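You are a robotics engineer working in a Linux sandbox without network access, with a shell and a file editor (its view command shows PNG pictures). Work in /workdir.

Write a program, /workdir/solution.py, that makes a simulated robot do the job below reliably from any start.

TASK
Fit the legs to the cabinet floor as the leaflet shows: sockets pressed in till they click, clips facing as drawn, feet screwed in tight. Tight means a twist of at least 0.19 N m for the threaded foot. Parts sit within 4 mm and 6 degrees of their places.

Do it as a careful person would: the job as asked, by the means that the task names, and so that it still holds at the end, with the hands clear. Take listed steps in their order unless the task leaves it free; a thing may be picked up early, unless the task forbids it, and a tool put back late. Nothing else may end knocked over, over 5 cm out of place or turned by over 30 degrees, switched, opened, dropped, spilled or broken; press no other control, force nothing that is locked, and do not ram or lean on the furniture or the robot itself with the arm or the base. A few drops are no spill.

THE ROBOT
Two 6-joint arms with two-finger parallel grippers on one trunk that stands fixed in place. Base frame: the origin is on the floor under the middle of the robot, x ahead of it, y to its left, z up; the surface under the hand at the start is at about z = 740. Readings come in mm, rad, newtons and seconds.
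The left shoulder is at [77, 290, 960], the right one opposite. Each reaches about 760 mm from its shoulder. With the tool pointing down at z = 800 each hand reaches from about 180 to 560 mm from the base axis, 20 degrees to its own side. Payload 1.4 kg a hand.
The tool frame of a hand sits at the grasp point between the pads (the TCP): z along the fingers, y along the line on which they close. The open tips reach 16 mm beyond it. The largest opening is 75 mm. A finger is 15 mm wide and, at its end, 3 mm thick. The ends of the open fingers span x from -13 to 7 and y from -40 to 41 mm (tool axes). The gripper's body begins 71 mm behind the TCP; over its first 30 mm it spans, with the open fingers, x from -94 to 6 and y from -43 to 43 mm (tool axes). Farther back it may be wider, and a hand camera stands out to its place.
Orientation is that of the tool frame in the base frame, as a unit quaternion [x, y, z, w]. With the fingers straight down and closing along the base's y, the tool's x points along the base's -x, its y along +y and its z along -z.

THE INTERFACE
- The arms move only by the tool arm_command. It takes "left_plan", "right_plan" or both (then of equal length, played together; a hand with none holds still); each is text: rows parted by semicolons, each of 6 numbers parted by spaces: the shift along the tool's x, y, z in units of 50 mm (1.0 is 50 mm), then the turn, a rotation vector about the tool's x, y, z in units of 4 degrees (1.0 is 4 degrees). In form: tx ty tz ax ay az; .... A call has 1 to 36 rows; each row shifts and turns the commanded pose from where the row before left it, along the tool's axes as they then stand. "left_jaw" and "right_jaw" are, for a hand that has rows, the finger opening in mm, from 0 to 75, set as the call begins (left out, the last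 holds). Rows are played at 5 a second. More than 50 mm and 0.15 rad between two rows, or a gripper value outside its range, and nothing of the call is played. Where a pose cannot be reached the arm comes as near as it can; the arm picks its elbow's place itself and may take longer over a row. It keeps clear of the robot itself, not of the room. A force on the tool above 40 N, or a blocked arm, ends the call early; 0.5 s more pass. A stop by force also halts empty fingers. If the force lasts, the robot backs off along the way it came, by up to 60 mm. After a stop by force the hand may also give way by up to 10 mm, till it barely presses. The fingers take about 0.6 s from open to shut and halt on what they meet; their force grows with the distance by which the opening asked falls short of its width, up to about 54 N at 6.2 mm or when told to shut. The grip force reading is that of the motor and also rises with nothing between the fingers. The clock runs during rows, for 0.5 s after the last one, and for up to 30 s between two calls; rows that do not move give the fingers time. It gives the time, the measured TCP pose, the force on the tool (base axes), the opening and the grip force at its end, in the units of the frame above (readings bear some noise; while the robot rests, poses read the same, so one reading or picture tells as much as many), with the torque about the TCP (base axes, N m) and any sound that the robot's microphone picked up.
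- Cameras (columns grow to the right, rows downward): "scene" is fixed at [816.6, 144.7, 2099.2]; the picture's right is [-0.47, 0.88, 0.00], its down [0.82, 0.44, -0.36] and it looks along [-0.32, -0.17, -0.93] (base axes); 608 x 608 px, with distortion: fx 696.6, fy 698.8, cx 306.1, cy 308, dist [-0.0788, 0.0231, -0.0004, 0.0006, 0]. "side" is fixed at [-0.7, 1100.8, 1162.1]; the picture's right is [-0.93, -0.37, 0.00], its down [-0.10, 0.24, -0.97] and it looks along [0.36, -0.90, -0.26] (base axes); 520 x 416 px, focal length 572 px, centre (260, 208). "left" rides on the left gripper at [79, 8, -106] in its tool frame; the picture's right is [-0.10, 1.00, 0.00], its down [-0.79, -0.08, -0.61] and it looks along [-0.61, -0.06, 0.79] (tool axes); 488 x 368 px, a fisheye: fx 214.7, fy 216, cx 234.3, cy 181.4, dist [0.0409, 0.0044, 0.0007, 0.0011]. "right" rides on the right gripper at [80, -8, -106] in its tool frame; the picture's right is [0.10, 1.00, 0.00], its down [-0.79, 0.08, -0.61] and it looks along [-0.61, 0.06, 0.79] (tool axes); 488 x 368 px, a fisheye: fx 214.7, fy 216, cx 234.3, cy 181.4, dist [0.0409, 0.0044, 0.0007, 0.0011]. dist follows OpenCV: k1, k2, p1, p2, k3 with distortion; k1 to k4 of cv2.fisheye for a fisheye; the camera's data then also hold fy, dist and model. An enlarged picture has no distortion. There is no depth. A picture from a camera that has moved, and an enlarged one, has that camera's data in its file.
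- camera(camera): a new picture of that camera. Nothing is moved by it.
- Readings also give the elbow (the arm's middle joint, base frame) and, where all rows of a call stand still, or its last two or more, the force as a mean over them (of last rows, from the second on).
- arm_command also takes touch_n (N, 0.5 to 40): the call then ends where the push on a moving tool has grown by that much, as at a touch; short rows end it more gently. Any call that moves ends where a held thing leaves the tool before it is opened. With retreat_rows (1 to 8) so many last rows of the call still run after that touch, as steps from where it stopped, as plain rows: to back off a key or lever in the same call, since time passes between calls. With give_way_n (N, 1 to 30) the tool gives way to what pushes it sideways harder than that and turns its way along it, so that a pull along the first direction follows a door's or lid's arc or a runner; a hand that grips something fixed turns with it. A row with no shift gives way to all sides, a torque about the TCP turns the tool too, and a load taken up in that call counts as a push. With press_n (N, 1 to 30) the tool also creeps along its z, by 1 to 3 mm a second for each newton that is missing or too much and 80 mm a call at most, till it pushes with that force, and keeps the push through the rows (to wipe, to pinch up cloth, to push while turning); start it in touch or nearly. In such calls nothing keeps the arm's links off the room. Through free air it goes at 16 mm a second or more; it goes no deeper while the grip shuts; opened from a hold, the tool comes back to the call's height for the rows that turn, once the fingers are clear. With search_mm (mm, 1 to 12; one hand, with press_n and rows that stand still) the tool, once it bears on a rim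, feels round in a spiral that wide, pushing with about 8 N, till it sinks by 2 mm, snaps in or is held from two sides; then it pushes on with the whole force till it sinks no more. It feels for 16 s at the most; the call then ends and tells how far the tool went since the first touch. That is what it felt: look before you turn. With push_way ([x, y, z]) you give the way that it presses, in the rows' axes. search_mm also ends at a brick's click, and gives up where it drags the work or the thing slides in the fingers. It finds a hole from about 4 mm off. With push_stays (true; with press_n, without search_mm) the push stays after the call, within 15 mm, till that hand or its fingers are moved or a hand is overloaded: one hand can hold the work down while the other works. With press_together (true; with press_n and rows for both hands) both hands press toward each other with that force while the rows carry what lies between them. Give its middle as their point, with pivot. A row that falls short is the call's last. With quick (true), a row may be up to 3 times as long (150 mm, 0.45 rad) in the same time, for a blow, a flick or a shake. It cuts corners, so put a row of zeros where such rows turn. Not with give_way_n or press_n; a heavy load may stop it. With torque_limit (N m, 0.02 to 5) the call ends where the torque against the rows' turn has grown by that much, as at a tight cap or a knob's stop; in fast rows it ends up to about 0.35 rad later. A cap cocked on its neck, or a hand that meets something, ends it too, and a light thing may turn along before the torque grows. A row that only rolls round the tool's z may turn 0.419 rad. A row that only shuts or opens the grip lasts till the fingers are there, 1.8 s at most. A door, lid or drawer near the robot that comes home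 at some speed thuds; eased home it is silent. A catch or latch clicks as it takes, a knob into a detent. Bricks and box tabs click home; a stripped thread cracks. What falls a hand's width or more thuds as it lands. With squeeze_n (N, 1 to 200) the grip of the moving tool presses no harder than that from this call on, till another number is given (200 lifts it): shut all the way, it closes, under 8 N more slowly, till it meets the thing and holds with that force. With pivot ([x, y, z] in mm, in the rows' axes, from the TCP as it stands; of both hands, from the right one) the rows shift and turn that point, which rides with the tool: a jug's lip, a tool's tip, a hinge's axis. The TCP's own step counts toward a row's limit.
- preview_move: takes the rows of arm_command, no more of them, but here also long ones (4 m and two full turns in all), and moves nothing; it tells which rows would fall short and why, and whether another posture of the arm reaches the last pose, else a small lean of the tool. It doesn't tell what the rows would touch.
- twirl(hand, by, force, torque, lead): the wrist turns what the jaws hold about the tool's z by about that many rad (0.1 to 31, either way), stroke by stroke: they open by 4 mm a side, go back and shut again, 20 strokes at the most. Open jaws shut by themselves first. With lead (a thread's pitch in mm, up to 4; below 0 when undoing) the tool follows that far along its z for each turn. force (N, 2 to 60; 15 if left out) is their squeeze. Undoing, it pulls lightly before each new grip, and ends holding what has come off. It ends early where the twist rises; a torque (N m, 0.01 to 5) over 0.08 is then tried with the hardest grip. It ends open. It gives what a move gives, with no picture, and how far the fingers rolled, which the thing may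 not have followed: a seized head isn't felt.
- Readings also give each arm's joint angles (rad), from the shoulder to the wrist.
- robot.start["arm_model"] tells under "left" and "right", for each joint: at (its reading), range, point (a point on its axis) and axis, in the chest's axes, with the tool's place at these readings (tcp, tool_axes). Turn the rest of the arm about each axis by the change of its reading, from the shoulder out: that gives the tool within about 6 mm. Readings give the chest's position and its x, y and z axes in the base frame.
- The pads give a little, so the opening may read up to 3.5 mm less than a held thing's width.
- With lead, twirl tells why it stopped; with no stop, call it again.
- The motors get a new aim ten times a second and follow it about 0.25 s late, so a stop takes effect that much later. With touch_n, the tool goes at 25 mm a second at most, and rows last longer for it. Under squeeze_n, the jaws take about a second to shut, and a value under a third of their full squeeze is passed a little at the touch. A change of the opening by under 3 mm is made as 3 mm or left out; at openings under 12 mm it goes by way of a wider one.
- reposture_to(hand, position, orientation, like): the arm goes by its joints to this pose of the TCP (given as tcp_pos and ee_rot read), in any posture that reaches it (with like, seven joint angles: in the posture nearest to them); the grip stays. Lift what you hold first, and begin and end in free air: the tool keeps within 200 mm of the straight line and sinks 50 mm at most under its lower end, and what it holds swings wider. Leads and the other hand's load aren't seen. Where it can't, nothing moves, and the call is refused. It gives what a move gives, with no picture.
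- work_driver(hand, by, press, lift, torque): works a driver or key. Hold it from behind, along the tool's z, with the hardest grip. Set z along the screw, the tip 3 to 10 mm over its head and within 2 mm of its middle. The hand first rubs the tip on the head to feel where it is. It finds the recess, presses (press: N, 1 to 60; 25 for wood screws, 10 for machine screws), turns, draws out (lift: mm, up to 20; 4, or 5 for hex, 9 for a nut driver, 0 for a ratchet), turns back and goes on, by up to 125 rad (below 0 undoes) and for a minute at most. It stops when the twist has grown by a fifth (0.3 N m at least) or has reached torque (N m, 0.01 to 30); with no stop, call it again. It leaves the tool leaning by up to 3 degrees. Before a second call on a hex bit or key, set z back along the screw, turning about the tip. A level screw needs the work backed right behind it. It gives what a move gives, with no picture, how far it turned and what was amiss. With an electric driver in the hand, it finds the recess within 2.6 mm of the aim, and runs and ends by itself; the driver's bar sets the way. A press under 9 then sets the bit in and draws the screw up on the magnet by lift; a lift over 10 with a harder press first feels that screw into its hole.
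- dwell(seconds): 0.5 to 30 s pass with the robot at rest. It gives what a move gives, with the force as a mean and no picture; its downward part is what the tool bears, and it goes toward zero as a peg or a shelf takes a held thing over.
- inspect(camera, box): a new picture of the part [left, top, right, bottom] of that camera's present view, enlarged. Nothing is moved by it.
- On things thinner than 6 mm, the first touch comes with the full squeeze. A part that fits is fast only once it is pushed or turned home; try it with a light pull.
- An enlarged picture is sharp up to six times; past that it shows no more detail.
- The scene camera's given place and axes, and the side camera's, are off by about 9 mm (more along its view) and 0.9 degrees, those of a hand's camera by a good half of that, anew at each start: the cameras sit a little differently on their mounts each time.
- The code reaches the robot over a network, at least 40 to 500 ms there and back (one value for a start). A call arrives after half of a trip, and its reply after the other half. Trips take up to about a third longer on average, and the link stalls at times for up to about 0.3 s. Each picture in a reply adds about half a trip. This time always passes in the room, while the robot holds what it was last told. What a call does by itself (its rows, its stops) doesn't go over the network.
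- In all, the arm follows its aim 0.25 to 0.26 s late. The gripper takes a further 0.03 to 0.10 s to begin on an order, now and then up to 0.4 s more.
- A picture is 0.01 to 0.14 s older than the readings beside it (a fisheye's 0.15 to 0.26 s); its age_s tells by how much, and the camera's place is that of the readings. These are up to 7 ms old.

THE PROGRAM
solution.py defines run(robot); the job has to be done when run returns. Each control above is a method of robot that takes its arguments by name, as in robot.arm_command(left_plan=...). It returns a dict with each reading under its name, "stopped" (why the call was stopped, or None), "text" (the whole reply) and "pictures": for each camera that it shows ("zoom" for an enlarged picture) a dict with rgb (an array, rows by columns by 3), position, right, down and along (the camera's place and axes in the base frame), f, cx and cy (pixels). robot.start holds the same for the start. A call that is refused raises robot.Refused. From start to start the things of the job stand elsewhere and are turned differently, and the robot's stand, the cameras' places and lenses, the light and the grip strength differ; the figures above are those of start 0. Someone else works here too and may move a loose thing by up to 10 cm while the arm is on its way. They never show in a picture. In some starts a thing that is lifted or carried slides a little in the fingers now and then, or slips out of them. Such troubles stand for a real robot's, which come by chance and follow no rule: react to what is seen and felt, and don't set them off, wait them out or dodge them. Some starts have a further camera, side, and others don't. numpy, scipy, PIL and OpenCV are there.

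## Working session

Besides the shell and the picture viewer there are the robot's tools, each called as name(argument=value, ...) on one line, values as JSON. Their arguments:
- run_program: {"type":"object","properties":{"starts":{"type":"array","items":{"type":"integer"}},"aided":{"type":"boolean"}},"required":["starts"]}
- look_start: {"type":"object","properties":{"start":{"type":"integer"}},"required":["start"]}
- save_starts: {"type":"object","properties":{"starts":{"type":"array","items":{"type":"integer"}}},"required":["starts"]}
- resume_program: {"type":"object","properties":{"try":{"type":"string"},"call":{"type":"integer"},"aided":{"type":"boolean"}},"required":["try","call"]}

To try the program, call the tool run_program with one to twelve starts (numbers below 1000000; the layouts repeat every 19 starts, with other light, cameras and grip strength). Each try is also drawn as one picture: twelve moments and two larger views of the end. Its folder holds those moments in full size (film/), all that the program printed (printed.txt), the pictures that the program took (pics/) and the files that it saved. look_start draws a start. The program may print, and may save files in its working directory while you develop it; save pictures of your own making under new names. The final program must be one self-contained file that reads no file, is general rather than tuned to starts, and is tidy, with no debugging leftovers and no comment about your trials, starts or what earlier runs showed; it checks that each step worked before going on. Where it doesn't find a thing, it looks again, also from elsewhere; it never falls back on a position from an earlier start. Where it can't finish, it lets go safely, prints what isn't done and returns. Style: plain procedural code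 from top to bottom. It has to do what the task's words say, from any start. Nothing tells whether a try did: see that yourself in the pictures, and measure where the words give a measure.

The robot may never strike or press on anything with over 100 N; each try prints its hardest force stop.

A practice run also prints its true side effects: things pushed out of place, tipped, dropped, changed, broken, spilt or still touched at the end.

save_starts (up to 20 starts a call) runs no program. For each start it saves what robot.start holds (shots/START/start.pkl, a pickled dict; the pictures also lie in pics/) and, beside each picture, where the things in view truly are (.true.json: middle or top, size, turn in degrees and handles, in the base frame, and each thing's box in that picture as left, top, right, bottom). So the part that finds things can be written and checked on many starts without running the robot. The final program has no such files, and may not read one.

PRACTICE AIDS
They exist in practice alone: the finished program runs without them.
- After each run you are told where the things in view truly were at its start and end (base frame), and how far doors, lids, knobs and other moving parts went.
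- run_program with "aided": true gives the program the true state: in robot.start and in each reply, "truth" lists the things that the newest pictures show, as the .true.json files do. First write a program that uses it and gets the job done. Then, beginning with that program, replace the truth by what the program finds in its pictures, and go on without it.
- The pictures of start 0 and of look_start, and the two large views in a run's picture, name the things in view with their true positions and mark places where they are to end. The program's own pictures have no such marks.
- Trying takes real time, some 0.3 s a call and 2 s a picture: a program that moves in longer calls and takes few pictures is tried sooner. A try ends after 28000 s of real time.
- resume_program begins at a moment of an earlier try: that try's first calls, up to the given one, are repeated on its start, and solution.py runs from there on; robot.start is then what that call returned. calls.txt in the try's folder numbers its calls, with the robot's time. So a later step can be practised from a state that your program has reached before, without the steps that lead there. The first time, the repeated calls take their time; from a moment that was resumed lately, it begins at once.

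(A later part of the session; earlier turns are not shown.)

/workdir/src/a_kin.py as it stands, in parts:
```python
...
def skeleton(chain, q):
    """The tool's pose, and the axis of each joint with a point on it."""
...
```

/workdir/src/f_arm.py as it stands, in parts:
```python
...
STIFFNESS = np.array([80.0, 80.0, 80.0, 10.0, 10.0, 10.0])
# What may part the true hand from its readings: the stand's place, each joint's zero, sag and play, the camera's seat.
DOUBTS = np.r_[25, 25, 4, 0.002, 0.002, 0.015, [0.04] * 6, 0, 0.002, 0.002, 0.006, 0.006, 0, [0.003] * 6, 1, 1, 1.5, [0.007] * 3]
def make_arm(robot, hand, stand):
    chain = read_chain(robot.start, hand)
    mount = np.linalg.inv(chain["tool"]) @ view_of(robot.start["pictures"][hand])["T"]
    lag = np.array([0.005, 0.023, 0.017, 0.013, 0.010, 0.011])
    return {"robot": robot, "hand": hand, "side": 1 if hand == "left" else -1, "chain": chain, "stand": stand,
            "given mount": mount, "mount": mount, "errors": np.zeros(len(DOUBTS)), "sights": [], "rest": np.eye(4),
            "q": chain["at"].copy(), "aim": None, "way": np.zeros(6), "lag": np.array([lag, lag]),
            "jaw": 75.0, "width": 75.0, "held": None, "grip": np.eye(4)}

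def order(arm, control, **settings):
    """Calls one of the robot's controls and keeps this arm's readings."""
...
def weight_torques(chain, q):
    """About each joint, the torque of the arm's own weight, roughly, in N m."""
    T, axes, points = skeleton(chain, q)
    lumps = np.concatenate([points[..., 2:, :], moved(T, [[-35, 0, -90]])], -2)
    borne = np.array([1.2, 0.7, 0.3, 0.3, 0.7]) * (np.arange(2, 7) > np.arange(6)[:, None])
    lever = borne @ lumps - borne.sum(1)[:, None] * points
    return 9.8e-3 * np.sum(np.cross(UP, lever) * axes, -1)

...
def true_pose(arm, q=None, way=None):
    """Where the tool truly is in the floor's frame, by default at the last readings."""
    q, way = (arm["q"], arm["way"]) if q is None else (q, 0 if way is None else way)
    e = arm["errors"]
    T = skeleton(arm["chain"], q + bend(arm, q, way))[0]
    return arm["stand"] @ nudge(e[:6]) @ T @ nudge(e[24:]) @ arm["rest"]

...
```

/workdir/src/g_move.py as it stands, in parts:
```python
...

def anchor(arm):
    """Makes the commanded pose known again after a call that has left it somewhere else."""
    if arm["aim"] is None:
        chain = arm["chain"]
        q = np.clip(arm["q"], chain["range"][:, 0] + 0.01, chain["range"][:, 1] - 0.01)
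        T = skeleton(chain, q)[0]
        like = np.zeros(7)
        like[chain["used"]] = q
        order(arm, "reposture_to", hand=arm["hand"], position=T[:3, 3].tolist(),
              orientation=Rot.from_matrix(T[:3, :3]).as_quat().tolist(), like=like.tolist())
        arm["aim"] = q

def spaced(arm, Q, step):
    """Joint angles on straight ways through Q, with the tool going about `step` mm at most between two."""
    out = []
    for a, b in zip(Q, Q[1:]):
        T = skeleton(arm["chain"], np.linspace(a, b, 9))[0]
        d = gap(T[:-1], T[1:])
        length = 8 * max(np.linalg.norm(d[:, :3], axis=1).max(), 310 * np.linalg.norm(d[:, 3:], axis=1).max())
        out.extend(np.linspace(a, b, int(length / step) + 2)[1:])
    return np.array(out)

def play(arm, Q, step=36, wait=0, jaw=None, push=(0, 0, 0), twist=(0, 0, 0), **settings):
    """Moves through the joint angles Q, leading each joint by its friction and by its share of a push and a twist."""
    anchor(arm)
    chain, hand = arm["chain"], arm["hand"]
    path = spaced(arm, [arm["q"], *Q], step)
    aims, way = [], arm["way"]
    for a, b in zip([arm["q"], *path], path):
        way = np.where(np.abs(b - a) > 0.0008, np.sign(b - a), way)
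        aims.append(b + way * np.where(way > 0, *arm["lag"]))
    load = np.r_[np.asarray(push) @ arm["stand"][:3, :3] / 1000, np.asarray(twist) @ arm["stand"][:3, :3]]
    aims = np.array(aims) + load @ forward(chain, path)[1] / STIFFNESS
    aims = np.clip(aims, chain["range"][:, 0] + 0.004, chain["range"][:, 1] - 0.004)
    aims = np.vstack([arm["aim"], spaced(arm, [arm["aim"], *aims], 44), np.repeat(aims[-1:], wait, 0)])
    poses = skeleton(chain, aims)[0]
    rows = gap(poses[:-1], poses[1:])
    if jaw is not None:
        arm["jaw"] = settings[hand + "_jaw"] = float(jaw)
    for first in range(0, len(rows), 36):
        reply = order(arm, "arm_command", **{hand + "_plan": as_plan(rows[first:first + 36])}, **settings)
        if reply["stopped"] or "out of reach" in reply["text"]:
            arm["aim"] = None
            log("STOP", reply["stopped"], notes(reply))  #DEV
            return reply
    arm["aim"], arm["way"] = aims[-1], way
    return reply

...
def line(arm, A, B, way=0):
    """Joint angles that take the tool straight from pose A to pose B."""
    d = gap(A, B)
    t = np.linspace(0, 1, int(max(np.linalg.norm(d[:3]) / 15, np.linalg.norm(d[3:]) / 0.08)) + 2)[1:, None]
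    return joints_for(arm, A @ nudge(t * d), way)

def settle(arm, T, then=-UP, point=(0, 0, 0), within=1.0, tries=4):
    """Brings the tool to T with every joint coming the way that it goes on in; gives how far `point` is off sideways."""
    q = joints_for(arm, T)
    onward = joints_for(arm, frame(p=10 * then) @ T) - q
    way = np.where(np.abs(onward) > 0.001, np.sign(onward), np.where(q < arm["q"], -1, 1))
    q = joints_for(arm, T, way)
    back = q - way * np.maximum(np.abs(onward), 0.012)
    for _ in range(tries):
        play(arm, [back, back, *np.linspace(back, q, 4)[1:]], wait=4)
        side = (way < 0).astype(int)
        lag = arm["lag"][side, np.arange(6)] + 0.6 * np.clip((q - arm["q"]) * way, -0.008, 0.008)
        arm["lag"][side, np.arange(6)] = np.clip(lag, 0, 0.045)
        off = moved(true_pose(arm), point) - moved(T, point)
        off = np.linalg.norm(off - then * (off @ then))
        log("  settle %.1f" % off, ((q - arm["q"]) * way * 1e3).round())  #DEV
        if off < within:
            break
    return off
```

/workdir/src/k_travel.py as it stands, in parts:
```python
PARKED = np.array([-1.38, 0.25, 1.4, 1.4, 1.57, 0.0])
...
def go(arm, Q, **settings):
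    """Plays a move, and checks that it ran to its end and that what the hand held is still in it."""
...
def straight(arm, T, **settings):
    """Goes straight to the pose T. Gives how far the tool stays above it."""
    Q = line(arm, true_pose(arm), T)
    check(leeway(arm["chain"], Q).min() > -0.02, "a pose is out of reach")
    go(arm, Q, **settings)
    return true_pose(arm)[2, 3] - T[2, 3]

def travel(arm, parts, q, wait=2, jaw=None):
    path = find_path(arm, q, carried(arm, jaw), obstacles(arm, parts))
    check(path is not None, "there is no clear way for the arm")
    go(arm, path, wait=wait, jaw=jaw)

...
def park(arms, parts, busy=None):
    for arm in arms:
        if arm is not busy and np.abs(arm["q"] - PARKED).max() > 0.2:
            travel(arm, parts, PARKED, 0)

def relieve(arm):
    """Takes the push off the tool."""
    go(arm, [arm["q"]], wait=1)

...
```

View /workdir/start0/pics/000_scene.png

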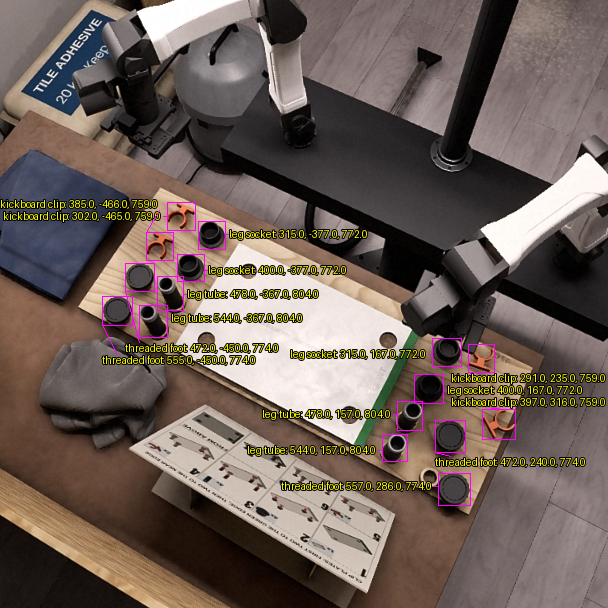

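```bash
cd /workdir && ls runs | tail -12 && ls runs/026_start14 runs/026_start14/film && head -c 5000 runs/026_start14/log.txt
```

```text
024_start113
024_start96
024_start97
024_start98
024_start99
025_start14
026_start13
026_start14
026_start6
027_start13
027_start14
027_start6
runs/026_start14:
calls.txt
ck106.pkl
ck136.pkl
ck162.pkl
ck188.pkl
ck213.pkl
ck236.pkl
ck257.pkl
ck43.pkl
ck73.pkl
film
film.png
log.txt
pics
printed.txt
solution.py
views

runs/026_start14/film:
00_0s.png
01_17s.png
02_45s.png
03_85s.png
04_111s.png
05_141s.png
06_180s.png
07_222s.png
08_270s.png
09_324s.png
10_409s.png
11_489s.png
#11 t17 c1   look 369/407 (-10.8 -9.1 -3.1 | -2.1 -2.3 0.8) (-10.8 -9.1 -3.1 | -2.1 -2.3 0.8)
#13 t20 c1   look 254/304 (-1.5 4.1 0.9 | -0.2 0.2 -0.2) (-1.2 3.7 0.9 | -0.3 0.2 -0.2)
#14 t20 c2   seat (4.8 -1.9 5.7 | -0.1 0.1 0.1) 231 263
#17 t23 c2   look 334/365 (1.5 -2.3 -0.0 | -0.0 -0.4 0.1) (1.2 -2.2 -0.1 | -0.0 -0.4 0.1)
#19 t27 c2   look 196/222 (4.5 6.8 -1.9 | 0.2 0.1 0.0) (4.5 6.7 -1.6 | 0.2 0.1 0.0)
#21 t30 c2   look 322/373 (-0.7 -1.3 -0.1 | 0.6 0.0 0.0) (-0.4 -1.4 -0.1 | 0.5 -0.0 0.0)
#23 t33 c2   look 255/280 (-0.9 -0.1 -0.1 | -0.1 -0.2 0.0) (-0.9 -0.0 -0.0 | -0.1 -0.2 -0.0)
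#25 t36 c2   look 191/218 (-0.3 0.2 -0.9 | 0.1 0.1 0.2) (0.0 -0.0 -0.8 | 0.1 0.0 0.1)
#28 t45 c2   look 353/401 (9.1 -5.4 -9.4 | 1.8 -4.3 -3.1) (9.0 -5.4 -9.4 | 1.8 -4.3 -3.1)
#30 t48 c2   look 278/408 (3.5 -0.5 -0.2 | -0.1 -0.3 -0.1) (3.2 -0.4 -0.4 | -0.1 -0.1 -0.1)
#31 t48 c3   seat (-9.8 1.0 10.1 | -0.2 0.0 0.2) 237 265
#34 t51 c3   look 359/418 (-1.2 2.0 0.4 | -0.1 -0.3 -0.2) (-1.3 1.9 0.3 | -0.1 -0.3 -0.2)
#36 t55 c3   look 275/286 (1.8 -3.9 0.8 | -0.1 0.2 -0.2) (1.8 -3.7 0.7 | -0.0 0.2 -0.2)
#38 t58 c3   look 424/525 (-0.6 0.9 0.4 | -0.3 0.2 0.0) (-0.4 0.9 0.4 | -0.3 0.1 0.1)
#40 t61 c3   look 304/369 (-0.0 0.0 1.0 | 0.0 -0.1 -0.0) (-0.1 -0.1 0.8 | -0.0 -0.1 -0.0)
#42 t65 c3   look 235/257 (0.3 0.8 -1.2 | 0.1 -0.3 -0.2) (-0.1 0.6 -1.1 | 0.0 -0.2 -0.2)
#43 t68 c15  found socket (0, 0) [ -35. -272.  772.] 0.94 [('socket', (0, 0), 0.81, 0.94), ('foot', (0, 180), 0.79, 0.57)]
#43 t68 c15    truth  socket [ -35. -272.  772.] est-truth [-0.3 -0.   0.5] tilt 0/0.0 yaw -90.0 [752.0, 793.0]
#43 t68 c15  found socket (0, 0) [-120. -272.  772.] 0.93 [('socket', (0, 0), 0.79, 0.93), ('foot', (0, 180), 0.78, 0.65)]
#43 t68 c15    truth  socket [-120. -272.  772.] est-truth [-0.2  0.1  0.5] tilt 0/0.0 yaw -90.0 [752.0, 793.0]
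#43 t68 c15  found socket (0, 0) [-57. 349. 772.] 0.93 [('socket', (0, 0), 0.77, 0.93), ('foot', (0, 180), 0.78, 0.61)]
#43 t68 c15    truth  socket [-57. 349. 772.] est-truth [-0.1  0.2  0.5] tilt 0/0.0 yaw 80.0 [752.0, 793.0]
#43 t68 c15  found foot (0, 0) [ 39. 311. 774.] 0.92 [('foot', (0, 0), 0.73, 0.92), ('socket', (0, 180), 0.67, 0.49)]
#43 t68 c15    truth  foot [ 39. 311. 774.] est-truth [-0.1  0.2  0. ] tilt 0/0.0 yaw -91.0 [752.0, 796.0]
#43 t68 c15  found socket (0, 0) [-120.  272.  772.] 0.91 [('socket', (0, 0), 0.76, 0.91), ('foot', (0, 180), 0.75, 0.72)]
#43 t68 c15    truth  socket [-120.  272.  772.] est-truth [-0.1  0.2  0.5] tilt 0/0.0 yaw -90.0 [752.0, 793.0]
#43 t68 c15  found foot (0, 0) [  37. -345.  774.] 0.89 [('foot', (0, 0), 0.76, 0.89), ('socket', (0, 180), 0.67, 0.46)]
#43 t68 c15    truth  foot [  37. -345.  774.] est-truth [-0.1 -0.1 -0. ] tilt 0/0.0 yaw -90.0 [752.0, 796.0]
#43 t68 c15  found foot (0, 0) [120. 345. 774.] 0.83 [('foot', (0, 0), 0.63, 0.83), ('foot', (0, 62), 0.64, 0.45)]
#43 t68 c15    truth  foot [120. 345. 774.] est-truth [0.2 0.2 0. ] tilt 0/0.0 yaw -90.0 [752.0, 796.0]
#43 t68 c15  found clip (0, 0) [ -45. -361.  759.] 0.81 [('clip', (0, 0), 0.76, 0.81), ('clip', (0, 90), 0.49, 0.14)]
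#43 t68 c15    truth  clip [ -50. -361.  759.] est-truth [ 1.  -0.6  0. ] tilt 0/0.0 yaw -84.0/-83.8 [752.0, 766.0]
#43 t68 c15  found tube (0, 0) [ 57. 418. 805.] 0.80 [('tube', (0, 0), 0.45, 0.8), ('socket', (0, 106), 0.41, 0.21)]
#43 t68 c15    truth  tube [ 57. 417. 804.] est-truth [0.4 0.6 0.5] tilt 0/0.0 yaw -91.0 [752.0, 857.0]
#43 t68 c15  found clip (0, 0) [-85. 421. 759.] 0.77 [('clip', (0, 0), 0.71, 0.77), ('clip', (0, 90), 0.45, 0.26)]
#43 t68 c15    truth  clip [-85. 425. 759.] est-truth [ 0.5 -0.   0. ] tilt 0/0.0 yaw 175.0/174.0 [752.0, 766.0]
#43 t68 c15  found foot (0, 0) [ 120. -345.  774.] 0.76 [('foot', (0, 0), 0.56, 0.76), ('foot', (0, 62), 0.55, 0.49)]
#43 t68 c15    truth  foot [ 120. -345.  774.] est-truth [ 0.2 -0.2  0. ] tilt 0/0.0 yaw -90.0 [752.0, 796.0]
#43 t68 c15  found clip (0, 0) [-126. -354.  759.] 0.75 [('clip', (0, 0), 0.75, 0.75), ('clip', (0, 90), 0.42, 0.12)]
#43 t68 c15    truth  clip [-128. -358.  759.] est-truth [-0.4  0.1  0. ] tilt 0/0.0 yaw -30.0/-30.7 [752.0, 766.0]
#43 t68 c15  found clip (0, 0) [-128.  361.  759.] 0.68 [('clip', (0, 0), 0.73, 0.68), ('clip', (0, -90), 0.24, 0.2)]
#43 t68 c15    truth  clip [-133.  361.  759.] est-truth [ 0.8  0.7 -0. ] tilt 0/0.0 yaw -96.0/-96.1 [752.0, 766.0]
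#43 t68 c15  found tube (0, 0) [109. 262. 804.] 0.59 [('tube', (0, 0), 0.56, 0.59), ('socket', (0, 106), 0.44, 0.25)]
#43 t68 c15    truth  tube [109. 262. 804.] est-truth [-0.4  0.   0.5] tilt 0/0.0 yaw -90.0 [752.0, 857.0]
#43 t68 c15  found tube (0, 0) [  43. -262.  804.] 0.58 [('tube', (0, 0), 0.55, 0.58), ('socket', (0, 45), 0.52, 0.22)]
#43 t68 c15    truth  tube [  43. -262.  804.] est-truth [-0.1 -0.1  0.5] tilt 0/0.0 yaw -90.0 [752.0, 857.0]
#43 t68 c15  found tube (0, 0) [ 109. -262.  805.] 0.50 [('tube', (0, 0), 0.45, 0.5), ('socket', (0, 45), 0.41, 0.24)]
#43 t68 c15    truth  tube [ 109. -262.  804.] est-truth [-0.2 -0.3  0.5] til
```

```bash
cd /workdir && for s in 14 6 13; do echo == $s; grep -E "touch|push |search|STOP|SETBACK|MOVE" runs/026_start$s/log.txt | cut -c1-190 | head -48; done | cut -c1-175 | head -130
```

```text
== 14
#43 t68 c16 MOVE ('socket', (85.0, 160.0), 0, 0) left [-57. 349. 772.] pitch 0 w 41 
#63 t121 c16 touch 8.9 l [ 85.8 159.8 802.2] F [0.53, -0.08, 1.93] Q [-0.03, 0.08, -0.01] w 40.8  
#64 t121 c16    truth touch socket [ 85. 159. 790.] est-truth [ 1.1 -0.8 -1.6] tilt 1/0.3 yaw 10.0 [769.0, 811.0]
#65 t123 c16 push 16 l [ 84.1 160.2 794.3] F [0.87, -1.84, 16.96] Q [-0.05, 0.01, 0.07] w 40.8  
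#66 t125 c16 push 28 l [ 83.3 160.  791.5] F [-0.2, 0.66, 20.74] Q [0.0, 0.0, 0.04] w 40.8  
#67 t126 c16 push 40 l [ 80.3 162.4 781. ] F [-0.46, 0.11, 28.96] Q [-0.09, 0.16, 0.03] w 40.8  ['heard: snap']
#68 t128 c16 STOP stopped in row 4 (left hand): the arm was blocked; the commanded pose is now the measured one []
#68 t128 c16 push 47 l [ 83.8 159.7 789. ] F [-0.67, 1.03, 36.79] Q [-0.04, -0.14, -0.03] w 40.8 : the arm was blocked; the commanded pose is now the measured one 
#73 t133 c17 MOVE ('socket', (85.0, -160.0), 0, 0) right [-120. -272.  772.] pitch 0 w 41 
#97 t187 c17 touch 8.7 r [  84.1 -160.6  801.9] F [0.81, 0.4, 3.69] Q [-0.06, 0.05, -0.04] w 40.6  
#98 t187 c17    truth touch socket [  85. -160.  789.] est-truth [ 0.8 -0.4 -0.8] tilt 1/0.2 yaw -55.0 [768.0, 809.0]
#99 t189 c17 push 16 r [  84.  -160.7  792.7] F [0.37, -0.86, 17.26] Q [0.15, -0.19, 0.1] w 40.6  ['heard: snap']
#100 t191 c17 push 28 r [  84.8 -160.6  791.9] F [-0.78, -0.28, 20.68] Q [0.17, -0.18, 0.17] w 40.6  
#101 t192 c17 push 40 r [  83.4 -160.6  788.5] F [-3.17, -1.76, 30.6] Q [0.29, -0.31, 0.12] w 40.6  
#102 t194 c17 push 46 r [  81.  -160.6  786.5] F [-1.24, -0.96, 35.97] Q [0.31, -0.22, 0.14] w 40.6  
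#106 t199 c18 MOVE ('socket', (-85.0, 160.0), 0, 0) left [-120.  272.  772.] pitch 0 w 41 
#126 t242 c18 touch 9.1 l [-85.1 159.9 804. ] F [0.3, -0.37, 3.87] Q [0.03, 0.0, -0.05] w 40.6  
#127 t242 c18    truth touch socket [-85. 160. 788.] est-truth [ 0.4 -0.5  0.6] tilt 1/0.2 yaw -102.0 [767.0, 810.0]
#128 t244 c18 push 16 l [-85.1 160.1 797.9] F [0.65, 0.1, 17.88] Q [0.02, -0.05, -0.08] w 40.6  
#129 t245 c18 push 28 l [-85.5 160.9 793.1] F [-0.75, 0.08, 28.0] Q [-0.01, -0.11, 0.04] w 40.6  ['heard: snap']
#130 t247 c18 push 36 l [-84.7 160.5 792.6] F [-1.37, 1.31, 27.62] Q [-0.07, -0.09, 0.1] w 40.6  
#131 t249 c18 push 45 l [-87.3 163.2 788.2] F [-0.49, 0.37, 32.71] Q [-0.08, 0.03, -0.07] w 40.6  
#132 t251 c18 push 48 l [-87.4 163.5 787.8] F [-1.59, 1.22, 36.37] Q [-0.11, -0.07, -0.07] w 40.6  
#136 t255 c19 MOVE ('socket', (-85.0, -160.0), 0, 0) right [ -35. -272.  772.] pitch 5 w 41 
#152 t289 c19 touch 8.1 r [ -86.  -160.3  801.4] F [-0.2, 1.46, 6.04] Q [-0.03, 0.03, -0.01] w 40.6  
#153 t289 c19    truth touch socket [ -85. -160.  788.] est-truth [-0.1 -0.2 -0.4] tilt 0/0.5 yaw 5.0 [767.0, 808.0]
#154 t291 c19 push 16 r [ -85.7 -161.4  797. ] F [-0.18, 0.18, 19.76] Q [0.02, -0.13, 0.06] w 40.6  
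#155 t292 c19 push 28 r [ -86.  -160.5  793.1] F [2.22, -0.28, 19.86] Q [0.12, 0.11, 0.07] w 40.6  ['heard: snap']
#156 t294 c19 push 40 r [ -85.6 -160.5  792.8] F [-0.47, 0.11, 25.71] Q [-0.01, 0.09, 0.1] w 40.6  
#157 t296 c19 push 50 r [ -87.7 -161.3  790.3] F [-1.32, -0.97, 33.95] Q [0.4, -0.17, 0.04] w 40.6  
#158 t298 c19 push 52 r [ -89.3 -161.2  789.8] F [-1.99, -1.38, 36.9] Q [0.43, -0.22, 0.05] w 40.6  
#162 t302 c20 MOVE ('tube', (85.0, 160.0), 0, 0) left [ 57. 418. 805.] pitch 5 w 32 
#188 t354 c22 MOVE ('tube', (85.0, -160.0), 0, 0) right [  43. -262.  804.] pitch 5 w 32 
#213 t404 c23 MOVE ('tube', (-85.0, 160.0), 0, 0) left [109. 262. 804.] pitch 5 w 32 
#236 t450 c24 MOVE ('tube', (-85.0, -160.0), 0, 0) right [ 109. -262.  805.] pitch 5 w 32 
== 6
#43 t74 c14 MOVE ('socket', (85.0, 160.0), 0, 0) left [-120.  272.  772.] pitch 5 w 41 
#62 t126 c15 touch 9.2 l [ 84.7 158.6 802.2] F [0.49, -0.27, 2.48] Q [0.11, 0.06, 0.05] w 40.6  
#63 t126 c15    truth touch socket [ 86. 160. 789.] est-truth [-1.   0.  -0.3] tilt 2/0.2 yaw 17.0 [768.0, 811.0]
#64 t128 c15 push 16 l [ 83.6 160.1 793.5] F [-0.08, 1.0, 17.86] Q [0.13, -0.05, -0.05] w 40.6  
#65 t130 c15 push 28 l [ 81.7 161.7 787.1] F [-1.22, -0.74, 21.56] Q [0.01, 0.0, -0.05] w 40.6  ['heard: snap']
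#66 t132 c15 STOP stopped in row 4 (left hand): the arm was blocked; the commanded pose is now the measured one []
#66 t132 c15 push 40 l [ 83.  158.3 789.4] F [2.3, -0.9, 6.4] Q [0.33, -0.02, 0.1] w 40.6 : the arm was blocked; the commanded pose is now the measured one 
#71 t138 c15 MOVE ('socket', (85.0, -160.0), 0, 0) right [-120. -272.  773.] pitch 5 w 41 
#97 t198 c16 touch 8.9 r [  76.9 -162.   804.8] F [-1.52, -0.46, 5.47] Q [-0.01, 0.09, 0.05] w 39.9  
#98 t198 c16    truth touch socket [  78. -162.  790.] est-truth [ 0.9  0.8 -1.7] tilt 1/0.9 yaw -51.0 [770.0, 811.0]
#99 t201 c16 push 16 r [  76.4 -161.1  801.9] F [0.59, -0.11, 22.13] Q [-0.18, 0.24, -0.02] w 39.9  
#100 t203 c16 push 28 r [  72.5 -162.   794.4] F [-0.25, 0.97, 31.64] Q [-0.06, 0.22, -0.05] w 39.9  
#101 t205 c16 push 32 r [  73.7 -161.2  797.8] F [2.76, 0.11, 30.01] Q [0.04, 0.32, -0.05] w 39.9  
#102 t206 c16 STOP stopped in row 3 (right hand): the arm was blocked; the commanded pose is now the measured one []
#102 t206 c16 push 37 r [  76.2 -163.6  803.1] F [1.6, 0.3, 6.5] Q [-0.07, 0.08, 0.01] w 39.9 ): the arm was blocked; the commanded pose is now the measured one 
#105 t227 c16 search r [  76.9 -159.2  804.1] F [-2.45, 0.52, 9.28] Q [0.06, 0.21, -0.05] w 39.9  ['the right tool went since the first touch: [0.3, 0.1, -0.1]']
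#117 t248 c16 touch 8.6 r [  83.8 -162.1  804.4] F [-1.38, 0.78, 1.54] Q [0.07, 0.09, 0.05] w 39.9  
#118 t248 c16    truth touch socket [  85. -160.  789.] est-truth [-0.1 -0.3 -0.9] tilt 1/0.2 yaw -16.0 [768.0, 811.0]
#119 t250 c16 push 16 r [  83.  -160.7  796.2] F [1.86, 0.57, 17.68] Q [0.07, 0.02, -0.13] w 39.9  
#120 t252 c16 push 28 r [  83.  -160.9  793. ] F [0.34, 1.24, 21.28] Q [-0.08, 0.01, -0.09] w 39.9  
#121 t254 c16 push 40 r [  78.6 -160.9  781.8] F [-3.24, -1.02, 29.73] Q [0.15, -0.77, -0.01] w 39.9  ['heard: snap']
#122 t255 c16 STOP stopped in row 3 (right hand): the arm was blocked; the commanded pose is now the measured one []
#122 t255 c16 push 45 r [  83.3 -161.4  791.9] F [-0.5, 0.4, 6.9] Q [0.04, -0.45, 0.01] w 39.9 ): the arm was blocked; the commanded pose is now the measured one 
#127 t261 c17 MOVE ('socket', (-85.0, 160.0), 0, 0) left [-35. 272. 772.] pitch 0 w 41 
#149 t312 c18 touch 9.6 l [-81.2 163.7 803.1] F [0.13, -1.1, 5.29] Q [0.1, 0.0, -0.05] w 39.6  
#150 t312 c18    truth touch socket [-83. 165. 790.] est-truth [ 0.9 -0.9 -0.9] tilt 1/0.1 yaw -110.0 [770.0, 811.0]
#151 t315 c18 push 16 l [-82.7 162.6 801.1] F [0.39, 0.97, 21.95] Q [0.26, 0.16, -0.07] w 39.6  
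#152 t316 c18 push 28 l [-85.7 164.7 795.7] F [1.92, -1.11, 31.15] Q [0.42, 0.06, -0.07] w 39.6  
#153 t318 c18 push 33 l [-84.4 164.  798.9] F [3.04, -1.76, 31.32] Q [0.46, 0.16, 0.04] w 39.6  
#154 t321 c18 STOP stopped in row 5 (left hand): the arm was blocked; the commanded pose is now the measured one []
#154 t321 c18 push 38 l [-81.8 163.1 802.1] F [-2.78, 1.93, 37.33] Q [0.12, -0.04, -0.04] w 39.6 : the arm was blocked; the commanded pose is now the measured one 
#157 t340 c18 search l [-81.9 163.2 802.3] F [0.27, 0.24, 9.43] Q [0.08, -0.12, 0.09] w 39.6  ['the left tool went since the first touch: [0.1, 0.4, 0.2]']
#173 t371 c18 touch 7.9 l [-83.3 158.6 801.6] F [-0.37, 1.41, 2.71] Q [-0.02, 0.12, -0.05] w 39.6  
#174 t371 c18    truth touch socket [-84. 160. 789.] est-truth [-0.  -1.1 -1.6] tilt 0/0.4 yaw -110.0 [768.0, 810.0]
#175 t373 c18 push 16 l [-83.  158.9 790.7] F [-0.37, -0.34, 16.58] Q [-0.01, -0.14, 0.12] w 39.6  ['heard: snap']
#176 t375 c18 push 28 l [-83.  158.6 790.4] F [-0.74, 1.43, 20.08] Q [-0.15, -0.17, 0.1] w 39.6  
#177 t377 c18 push 40 l [-85.2 160.7 786.3] F [-1.36, 0.47, 29.95] Q [-0.18, -0.28, 0.07] w 39.6  
#178 t379 c18 push 46 l [-86.2 161.4 784. ] F [-0.46, 1.13, 35.74] Q [-0.26, -0.07, 0.14] w 39.6  
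#182 t384 c18 MOVE ('socket', (-85.0, -160.0), 0, 0) right [ -35. -272.  772.] pitch 5 w 41 
#202 t429 c19 touch 9.5 r [ -84.6 -161.1  803.8] F [-0.08, 1.9, 7.01] Q [-0.05, 0.19, -0.03] w 40.6  
#203 t429 c19    truth touch socket [ -87. -162.  790.] est-truth [ 0.3  0.4 -1. ] tilt 0/0.5 yaw 7.0 [770.0, 811.0]
#204 t432 c19 push 16 r [ -84.6 -160.6  801.7] F [0.44, -0.34, 22.54] Q [-0.08, 0.38, 0.11] w 40.6  
#205 t433 c19 push 28 r [ -82.2 -159.4  791.1] F [1.33, 1.37, 27.45] Q [-0.05, 0.1, 0.12] w 40.6  
#206 t435 c19 push 36 r [ -82.1 -158.8  790.3] F [1.76, 0.24, 26.97] Q [0.06, 0.1, -0.05] w 40.6  
#207 t437 c19 push 45 r [ -84.  -159.2  787. ] F [2.6, -0.2, 32.27] Q [0.0, 0.12, -0.06] w 40.6  
#208 t439 c19 push 48 r [ -84.1 -159.3  786.7] F [2.17, 0.15, 36.55] Q [0.07, -0.05, -0.08] w 40.6  
#210 t458 c19 search r [ -79.  -159.1  791.8] F [-2.49, -0.54, 9.81] Q [-0.1, -0.07, 0.14] w 40.6  ['the right tool went since the first touch: [-0.6, 0.4, -0.9]']
#212 t461 c19 push 16 r [ -80.7 -158.9  791.8] F [4.29, 1.81, 8.72] Q [-0.11, 0.13, 0.22] w 40.6  
== 13
#43 t75 c15 MOVE ('socket', (85.0, 160.0), 0, 0) left [-31. 290. 772.] pitch 25 w 41 
#64 t132 c15 touch 9.3 l [ 83.9 160.9 803.5] F [-4.87, 2.62, 2.32] Q [0.03, 0.11, 0.04] w 40.3  
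#65 t132 c15    truth touch socket [ 85. 160. 789.] est-truth [ 0.2  0.3 -0.2] tilt 0/0.1 yaw 175.0 [768.0, 810.0]
#66 t134 c15 push 16 l [ 81.2 161.1 793.6] F [0.57, -0.64, 18.05] Q [-0.04, 0.07, 0.1] w 40.3  
#67 t137 c15 STOP stopped in row 6 (left hand): the arm was blocked; the commanded pose is now the measured one ['heard: snap']
#67 t137 c15 push 28 l [ 83.1 161.8 794.2] F [-1.74, 0.75, 21.35] Q [0.08, -0.16, 0.08] w 40.3 : the arm was blocked; the commanded pose is now the measured one ['heard: snap'
#72 t143 c16 MOVE ('socket', (85.0, -160.0), 0, 0) right [-120. -272.  772.] pitch 0 w 41 
#99 t208 c16 touch 8.8 r [  81.  -160.3  802.5] F [1.37, -0.76, 5.06] Q [0.06, 0.21, 0.0] w 40.0  
#100 t208 c16    truth touch socket [  82. -162.  791.] est-truth [-0.9  1.9 -2.7] tilt 1/0.6 yaw 31.0 [770.0, 812.0]
#101 t211 c16 push 16 r [  79.1 -160.1  796.2] F [2.82, 1.15, 20.23] Q [0.17, 0.48, -0.09] w 40.0  
#102 t213 c16 push 28 r [  75.3 -159.5  786.5] F [0.77, -0.2, 28.05] Q [-0.01, 0.5, -0.1] w 40.0  
#103 t215 c16 STOP stopped in row 6 (right hand): the arm was blocked; the commanded pose is now the measured one []
#103 t215 c16 push 36 r [  79.8 -162.1  801.1] F [6.86, 1.32, 30.5] Q [0.02, 0.1, 0.01] w 40.0 ): the arm was blocked; the commanded pose is now the measured one 
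#106 t235 c17 search r [  81.9 -161.6  800.7] F [-1.87, 0.38, 9.24] Q [0.1, 0.41, -0.03] w 40.0  ['the right tool went since the first touch: [0.3, 0.1, 0.0]']
#120 t261 c17 touch 11.3 r [  87.3 -160.6  805.1] F [2.26, 0.18, 1.6] Q [0.05, 0.09, -0.03] w 40.0  
#121 t261 c17    truth touch socket [  89. -161.  792.] est-truth [-1.5  0.7 -1.2] tilt 1/0.5 yaw 31.0 [771.0, 813.0]
#122 t263 c17 push 16 r [  84.9 -159.8  797.1] F [0.63, -0.18, 17.34] Q [0.05, -0.07, -0.03] w 40.0  
#123 t266 c17 push 28 r [  81.1 -160.4  791. ] F [2.87, 1.31, 23.69] Q [-0.05, -0.2, 0.01] w 40.0  
#124 t267 c17 STOP stopped in row 4 (right hand): the arm was blocked; the commanded pose is now the measured one []
#124 t267 c17 push 40 r [  82.2 -158.4  795.7] F [-1.66, -1.16, 27.72] Q [0.04, -0.09, 0.03] w 40.0 ): the arm was blocked; the commanded pose is now the measured one 
#127 t287 c17 search r [  87.5 -161.7  800.6] F [-1.58, 0.39, 9.23] Q [0.1, -0.03, -0.03] w 40.0  ['the right tool went since the first touch: [0.3, 0.3, 0.0]']
#129 t291 c17 push 16 r [  84.5 -160.4  797. ] F [-5.06, -0.33, 14.99] Q [0.0, -0.19, -0.05] w 40.0  
#130 t293 c17 push 28 r [  82.3 -158.9  790.9] F [-2.61, -1.05, 25.19] Q [0.1, -0.32, -0.07] w 40.0  
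#131 t294 c17 STOP stopped in row 4 (right hand): the arm was blocked; the commanded pose is now the measured one []
#131 t294 c17 push 38 r [  85.9 -161.7  800.7] F [1.21, -0.01, 28.54] Q [0.06, -0.08, 0.01] w 40.0 ): the arm was blocked; the commanded pose is now the measured one 
#146 t322 c17 touch 10.1 r [  85.4 -160.4  803.8] F [0.12, 0.5, 1.99] Q [0.05, 0.04, 0.0] w 40.0  
#147 t322 c17    truth touch socket [  87. -160.  791.] est-truth [-1.3 -0.1 -1.4] tilt 1/0.3 yaw 32.0 [770.0, 812.0]
#148 t325 c17 push 16 r [  82.4 -159.1  791.6] F [2.91, 0.24, 16.9] Q [0.0, 0.17, -0.12] w 40.0  
#149 t326 c17 push 28 r [  79.9 -159.5  787. ] F [-1.9, 0.35, 20.45] Q [-0.11, 0.03, -0.04] w 40.0  
#150 t329 c17 push 40 r [  76.5 -158.9  773. ] F [7.51, 0.44, 28.45] Q [-0.08, 0.24, -0.13] w 40.0  ['heard: snap']
#151 t330 c17 STOP stopped in row 3 (right hand): the arm was blocked; the commanded pose is now the measured one []
#151 t330 c17 push 48 r [  77.8 -161.3  782. ] F [-5.3, -1.0, 3.9] Q [-0.17, 0.32, -0.13] w 40.0 ): the arm was blocked; the commanded pose is now the measured one 
#156 t336 c18 MOVE ('socket', (-85.0, 160.0), 0, 0) left [-132.  286.  772.] pitch 5 w 41 
#179 t390 c18 touch 10.5 l [-89.7 162.7 804.1] F [1.85, -1.86, 8.54] Q [0.03, 0.2, 0.09] w 40.3  
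#180 t390 c18    truth touch socket [-89. 162. 790.] est-truth [-0.5  0.4  0. ] tilt 0/0.8 yaw -16.0 [770.0, 811.0]
#181 t393 c18 push 16 l [-90.9 162.4 801.6] F [-0.26, -1.0, 23.26] Q [0.09, 0.18, 0.07] w 40.3  
#182 t395 c18 push 28 l [-95.  164.4 794.6] F [-0.48, -0.18, 31.67] Q [0.04, 0.26, 0.09] w 40.3  
#183 t396 c18 STOP stopped in row 4 (left hand): the arm was blocked; the commanded pose is now the measured one []
#183 t396 c18 push 32 l [-91.  161.8 803.9] F [-0.08, -0.43, 35.51] Q [0.09, -0.02, -0.01] w 40.3 : the arm was blocked; the commanded pose is now the measured one 
#186 t417 c18 search l [-91.2 161.8 803.7] F [-1.96, 0.68, 9.49] Q [0.0, 0.14, 0.05] w 40.3  ['the left tool went since the first touch: [-0.3, 0.1, 0.1]']
#199 t440 c19 touch 9.4 l [-85.  160.4 802.9] F [0.91, -0.08, 3.16] Q [0.04, 0.09, -0.05] w 40.3  
#200 t440 c19    truth touch socket [-84. 160. 789.] est-truth [-0.6 -0.1 -0.1] tilt 0/0.2 yaw -17.0 [768.0, 810.0]
#201 t442 c19 push 16 l [-86.4 159.8 795.5] F [0.81, 0.19, 18.63] Q [0.0, 0.12, -0.06] w 40.3  
#202 t444 c19 push 28 l [-88.4 161.5 790. ] F [1.52, -2.26, 23.13] Q [0.03, 0.07, 0.02] w 40.3  ['heard: snap']
```

```bash
cd /workdir && cp -r src src_old_ctx5 && python3 - <<'E'
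import re
def sub(f,a,b,n=1):
    s=open('src/'+f).read();assert s.count(a)>=1,(f,a);open('src/'+f,'w').write(s.replace(a,b) if n==0 else s.replace(a,b,n))
sub('f_arm.py','''    lag = np.array([0.005, 0.023, 0.017, 0.013, 0.010, 0.011])
''','')
sub('f_arm.py','''"q": chain["at"].copy(), "aim": None, "way": np.zeros(6), "lag": np.array([lag, lag]),''','''"q": chain["at"].copy(), "goal": None, "aim": None, "way": np.zeros(6), "lag": LAG.copy(),''')
sub('f_arm.py','''# What may part''','''# How far friction keeps each joint behind its aim, going up and going down, and how much more for each N m that it bears.
LAG = np.array([[7.5, 6.5, 14, 10, 10, 10], [5.5, 6.5, 17, 16, 10, 9]]) / 1000
LOADED_LAG = np.array([0, 0.0018, 0, 0, 0, 0])
# What may part''')
s=open('src/g_move.py').read()
a=s.index('def anchor');b=s.index('def spaced')
s=s[:a]+'''def anchor(arm):
    """Makes the commanded pose known again, where the arm stands, after a call that has left it somewhere else."""
    if arm["aim"] is None:
        chain = arm["chain"]
        q = np.clip(arm["q"], chain["range"][:, 0] + 0.01, chain["range"][:, 1] - 0.01)
        T = skeleton(chain, q)[0]
        like = np.zeros(7)
        like[chain["used"]] = q
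        order(arm, "reposture_to", hand=arm["hand"], position=T[:3, 3].tolist(),
              orientation=Rot.from_matrix(T[:3, :3]).as_quat().tolist(), like=like.tolist())
        arm["aim"] = arm["goal"] = q

'''+s[b:]
s=s.replace('''    path = spaced(arm, [arm["q"], *Q], step)
    aims, way = [], arm["way"]
    for a, b in zip([arm["q"], *path], path):
        way = np.where(np.abs(b - a) > 0.0008, np.sign(b - a), way)
        aims.append(b + way * np.where(way > 0, *arm["lag"]))
''','''    path = spaced(arm, [arm["goal"], *Q], step)
    aims, way = [], arm["way"]
    for a, b, torques in zip([arm["goal"], *path], path, weight_torques(chain, path)):
        way = np.where(np.abs(b - a) > 0.0008, np.sign(b - a), way)
        aims.append(b + way * (np.where(way > 0, *arm["lag"]) + LOADED_LAG * np.abs(torques)))
''')
s=s.replace('''    arm["aim"], arm["way"] = aims[-1], way''','''    arm["goal"], arm["aim"], arm["way"] = path[-1], aims[-1], way''')
s=s.replace('''        side = (way < 0).astype(int)
        lag = arm["lag"][side, np.arange(6)] + 0.6 * np.clip((q - arm["q"]) * way, -0.008, 0.008)
        arm["lag"][side, np.arange(6)] = np.clip(lag, 0, 0.045)
''','''        short = (q - arm["q"]) * way
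        if np.abs(short).max() > 0.016:
            arm["aim"] = None
        else:
            arm["lag"][(way < 0).astype(int), np.arange(6)] += 0.5 * np.clip(short, -0.008, 0.008)
''')
s=s.replace('''((q - arm["q"]) * way * 1e3).round())''','''(short * 1e3).round())''')
open('src/g_move.py','w').write(s)
sub('k_travel.py','''    Q = line(arm, true_pose(arm), T)''','''    anchor(arm)
    Q = line(arm, true_pose(arm, arm["goal"]), T)''')
sub('k_travel.py','''            travel(arm, parts, PARKED, 0)
''','''            travel(arm, parts, PARKED, 2)
            arm["aim"] = None
''')
sub('k_travel.py','''    go(arm, [arm["q"]], wait=1)''','''    anchor(arm)
    go(arm, [arm["goal"]], wait=1)''')
E
grep -n "relieve" src/*.py
```

```text
src/k_travel.py:43:def relieve(arm):
src/k_travel.py:50:    relieve(arm)
src/m_handle.py:117:    relieve(arm)
src/m_handle.py:171:        relieve(arm)
src/n_screw.py:54:        relieve(arm)
src/n_screw.py:69:        relieve(arm)
src/y_run.py:18:                relieve(arm)
src/y_run.py:22:                relieve(arm)
```

```bash
cd /workdir && for s in 14 6 13; do echo == $s; grep -E "refit|SETBACK|tint" runs/026_start$s/log.txt | sed -E 's/^#([0-9]+) t[0-9]+ c[0-9]+ +/\1 /; s/truth refit //; s/tilt.*//' | paste -sd' ' | sed -E 's/ ([0-9]+ refit)/\n\1/g' | cut -c1-130; done | head -80
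```

```text
== 14
45 refit (-0.3 -0.1 -0.1 | -0.0 -0.0 0.0) 0.75 45 socket [-57. 349. 772.] est-truth [-0.4  0.1  0.4] 
47 refit (0.3 -0.0 0.9 | 0.0 0.0 -0.0) 0.74 47 socket [-57. 349. 772.] est-truth [-0.1  0.1  1.3] 
76 refit (0.0 -0.1 -0.1 | -0.0 -0.0 0.0) 0.75 76 socket [-120. -272.  772.] est-truth [-0.2  0.   0.4] 
78 refit (0.0 -0.1 0.2 | -0.0 -0.0 -0.0) 0.55 78 socket [-120. -272.  772.] est-truth [-0.2 -0.   0.6] 
109 refit (-0.2 -0.3 0.1 | -0.0 -0.0 -0.0) 0.75 109 socket [-120.  272.  772.] est-truth [-0.3 -0.1  0.6] 
111 refit (-0.0 0.3 0.6 | 0.0 -0.0 -0.0) 0.74 111 socket [-120.  272.  772.] est-truth [-0.3  0.3  1.2] 
139 refit (-0.1 0.4 -0.3 | -0.0 0.0 0.0) 0.75 139 socket [ -35. -272.  772.] est-truth [-0.4  0.4  0.2] 
141 refit (0.3 -0.1 0.3 | -0.0 0.0 -0.0) 0.69 141 socket [ -35. -272.  772.] est-truth [-0.1  0.3  0.5] 
165 refit (-0.2 -0.4 -0.1 | 0.0 -0.0 0.0) 0.65 165 tube [ 57. 417. 804.] est-truth [0.2 0.2 0.4] 
167 refit (0.5 -0.2 0.2 | 0.0 -0.0 0.0) 0.63 167 tube [ 57. 417. 804.] est-truth [ 0.7 -0.   0.6] 
191 refit (1.7 -0.2 0.3 | 0.0 0.0 0.0) 0.58 191 tube [  43. -262.  804.] est-truth [ 1.5 -0.7  0.8] 
193 refit (0.2 0.4 0.4 | 0.0 0.0 -0.0) 0.50 193 tube [  43. -262.  804.] est-truth [ 1.7 -0.4  1.1] 
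216 refit (-2.7 3.2 -0.1 | 0.0 -0.0 -0.0) 0.38 216 tube [109. 262. 804.] est-truth [-3.2  3.   0.4] 
218 refit (-1.1 0.8 -0.2 | -0.0 -0.0 -0.0) 0.39 218 tube [109. 262. 804.] est-truth [-4.3  3.8  0.2] 
239 refit (-4.9 0.1 -0.1 | -0.0 0.0 0.0) 0.30 239 tube [ 109. -262.  804.] est-truth [-5.1  0.4  0.4] 
241 refit (-0.4 -1.1 0.1 | 0.0 0.0 0.0) 0.27 241 tube [ 109. -262.  804.] est-truth [-5.5 -0.7  0.5] 
== 6
45 refit (0.1 -0.1 -0.7 | -0.0 -0.0 -0.0) 0.71 45 socket [-120.  272.  772.] est-truth [-0.1  0.2 -0.2] 
47 refit (0.1 -0.3 0.2 | -0.0 0.0 0.0) 0.71 47 socket [-120.  272.  772.] est-truth [ 0.  -0.1  0. ] 
74 refit (-0.1 0.1 -0.7 | -0.0 -0.0 0.0) 0.73 74 socket [-120. -272.  772.] est-truth [-0.1  0.3 -0.2] 
76 refit (0.1 -0.4 -0.1 | -0.0 -0.0 0.0) 0.75 76 socket [-120. -272.  772.] est-truth [ 0.  -0.1 -0.3] 
130 refit (0.1 0.4 -0.4 | -0.0 -0.0 0.0) 0.74 130 socket [-35. 272. 772.] est-truth [-0.1  0.6  0.1] 
132 refit (0.1 -0.2 0.0 | -0.0 0.0 0.0) 0.74 132 socket [-35. 272. 772.] est-truth [-0.   0.3  0.1] 
185 refit (0.0 -0.2 -0.5 | -0.0 -0.0 -0.0) 0.58 185 socket [ -35. -272.  772.] est-truth [-0.   0.1  0. ]  187 tint clip [ -45. -3
187 refit (0.3 -0.0 0.0 | -0.0 0.0 0.0) 0.53 187 socket [ -35. -272.  772.] est-truth [0.3 0.1 0. ] 
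223 refit (0.2 -0.2 -0.0 | 0.0 0.0 -0.0) 0.54 223 tube [ 28. 405. 804.] est-truth [0.5 0.  0.5] 
225 refit (0.3 -0.2 -0.5 | 0.0 -0.0 0.0) 0.55 225 tube [ 28. 405. 804.] est-truth [ 0.9 -0.2 -0. ] 
246 refit (2.0 -0.5 0.2 | 0.0 -0.0 0.0) 0.47 246 tube [  43. -262.  804.] est-truth [ 2.2 -0.3  0.7] 
248 refit (0.3 0.5 0.2 | -0.0 -0.0 -0.0) 0.45 248 tube [  43. -262.  804.] est-truth [2.5 0.2 0.9] 
272 refit (0.4 0.2 0.3 | 0.0 0.0 -0.0) 0.56 272 tube [ 82. 434. 804.] est-truth [0.6 0.6 0.8] 
274 refit (0.0 -0.6 -0.4 | 0.0 -0.0 0.0) 0.61 274 tube [ 82. 434. 804.] est-truth [ 0.6 -0.1  0.4] 
299 refit (0.2 0.2 -0.2 | 0.0 0.0 0.0) 0.51 299 tube [ 109. -262.  804.] est-truth [0.4 0.1 0.3] 
301 refit (-0.1 0.3 -0.4 | 0.0 -0.0 -0.0) 0.46 301 tube [ 109. -262.  804.] est-truth [ 0.4  0.4 -0. ] 
== 13
45 refit (-0.9 0.2 0.8 | -0.0 -0.0 0.0) 0.74 45 socket [-31. 290. 772.] est-truth [-1.3  0.6  1.3] 
47 refit (0.1 -0.1 0.1 | -0.0 -0.0 -0.0) 0.72 47 socket [-31. 290. 772.] est-truth [-1.3  0.5  1.4] 
76 refit (-0.3 -0.2 -0.2 | -0.0 -0.0 0.0) 0.75 76 socket [-120. -272.  772.] est-truth [-0.6 -0.   0.3] 
78 refit (-0.1 0.0 0.7 | -0.0 0.0 -0.0) 0.74 78 socket [-120. -272.  772.] est-truth [-0.7 -0.   0.9] 
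159 refit (-0.3 0.2 0.6 | 0.0 -0.0 0.0) 0.73 159 socket [-131.  285.  772.] est-truth [-0.8  0.7  1.1] 
161 refit (-0.2 0.2 0.5 | -0.0 -0.0 -0.0) 0.71 161 socket [-131.  285.  772.] est-truth [-1.   0.9  1.6] 
212 refit (-0.5 -0.2 -0.1 | -0.0 -0.0 0.0) 0.74 212 socket [ -35. -272.  772.] est-truth [-0.8 -0.1  0.4] 
214 refit (0.1 0.2 0.2 | -0.0 -0.0 0.0) 0.74 214 socket [ -35. -272.  772.] est-truth [-0.7  0.1  0.6] 
276 refit (4.5 -0.6 -0.0 | -0.0 -0.0 -0.0) 0.40 276 tube [ 43. 262. 804.] est-truth [ 4.  -1.4  0.5] 
278 refit (1.4 -0.3 0.0 | -0.0 0.0 -0.0) 0.43 278 tube [ 43. 262. 804.] est-truth [ 5.3 -2.   0.5] 
352 refit (-0.3 -0.3 -0.0 | -0.0 0.0 -0.0) 0.56 352 tube [  52. -311.  804.] est-truth [ 0.1 -0.9  0.5] 
354 refit (0.8 0.8 -0.1 | -0.0 0.0 -0.0) 0.56 354 tube [  52. -311.  804.] est-truth [0.6 0.1 0.4] 
382 refit (-1.4 1.6 -0.4 | -0.0 -0.0 -0.0) 0.53 382 tube [109. 262. 804.] est-truth [-0.7  1.7  0.1] 
384 refit (1.2 -1.4 -0.5 | 0.0 -0.0 -0.0) 0.55 384 tube [109. 262. 804.] est-truth [ 0.2  0.1 -0.4] 
413 refit (-5.5 -0.1 0.1 | -0.0 0.0 -0.0) 0.28 413 tube [ 109. -262.  804.] est-truth [-5.6 -0.2  0.6] 
415 refit (-0.3 0.6 0.1 | 0.0 0.0 -0.0) 0.19 415 SETBACK a tube isn't seen where it was
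447 refit (-3.6 3.1 0.0 | -0.0 0.0 0.0) 0.25 447 tube [ 109. -262.  804.] est-truth [-5.4  1.7  0.5] 
449 refit (3.3 -2.7 0.2 | 0.0 -0.0 0.0) 0.16 449 SETBACK a tube isn't seen where it was
481 refit (-5.1 -0.4 0.0 | 0.0 0.0 -0.0) 0.25 481 tube [ 109. -262.  804.] est-truth [-5.6 -1.6  0.5] 
483 refit (0.3 1.3 0.1 | 0.0 0.0 0.0) 0.19 483 SETBACK a tube isn't seen where it was
515 refit (1.7 -0.2 -0.1 | 0.0 0.0 0.0) 0.40 515 tube [ 109. -262.  804.] est-truth [0.8 0.4 0.4] 
517 refit (1.4 -0.6 -0.2 | -0.0 0.0 0.0) 0.46 517 tube [ 109. -262.  804.] est-truth [2.2 0.1 0.2] 
```

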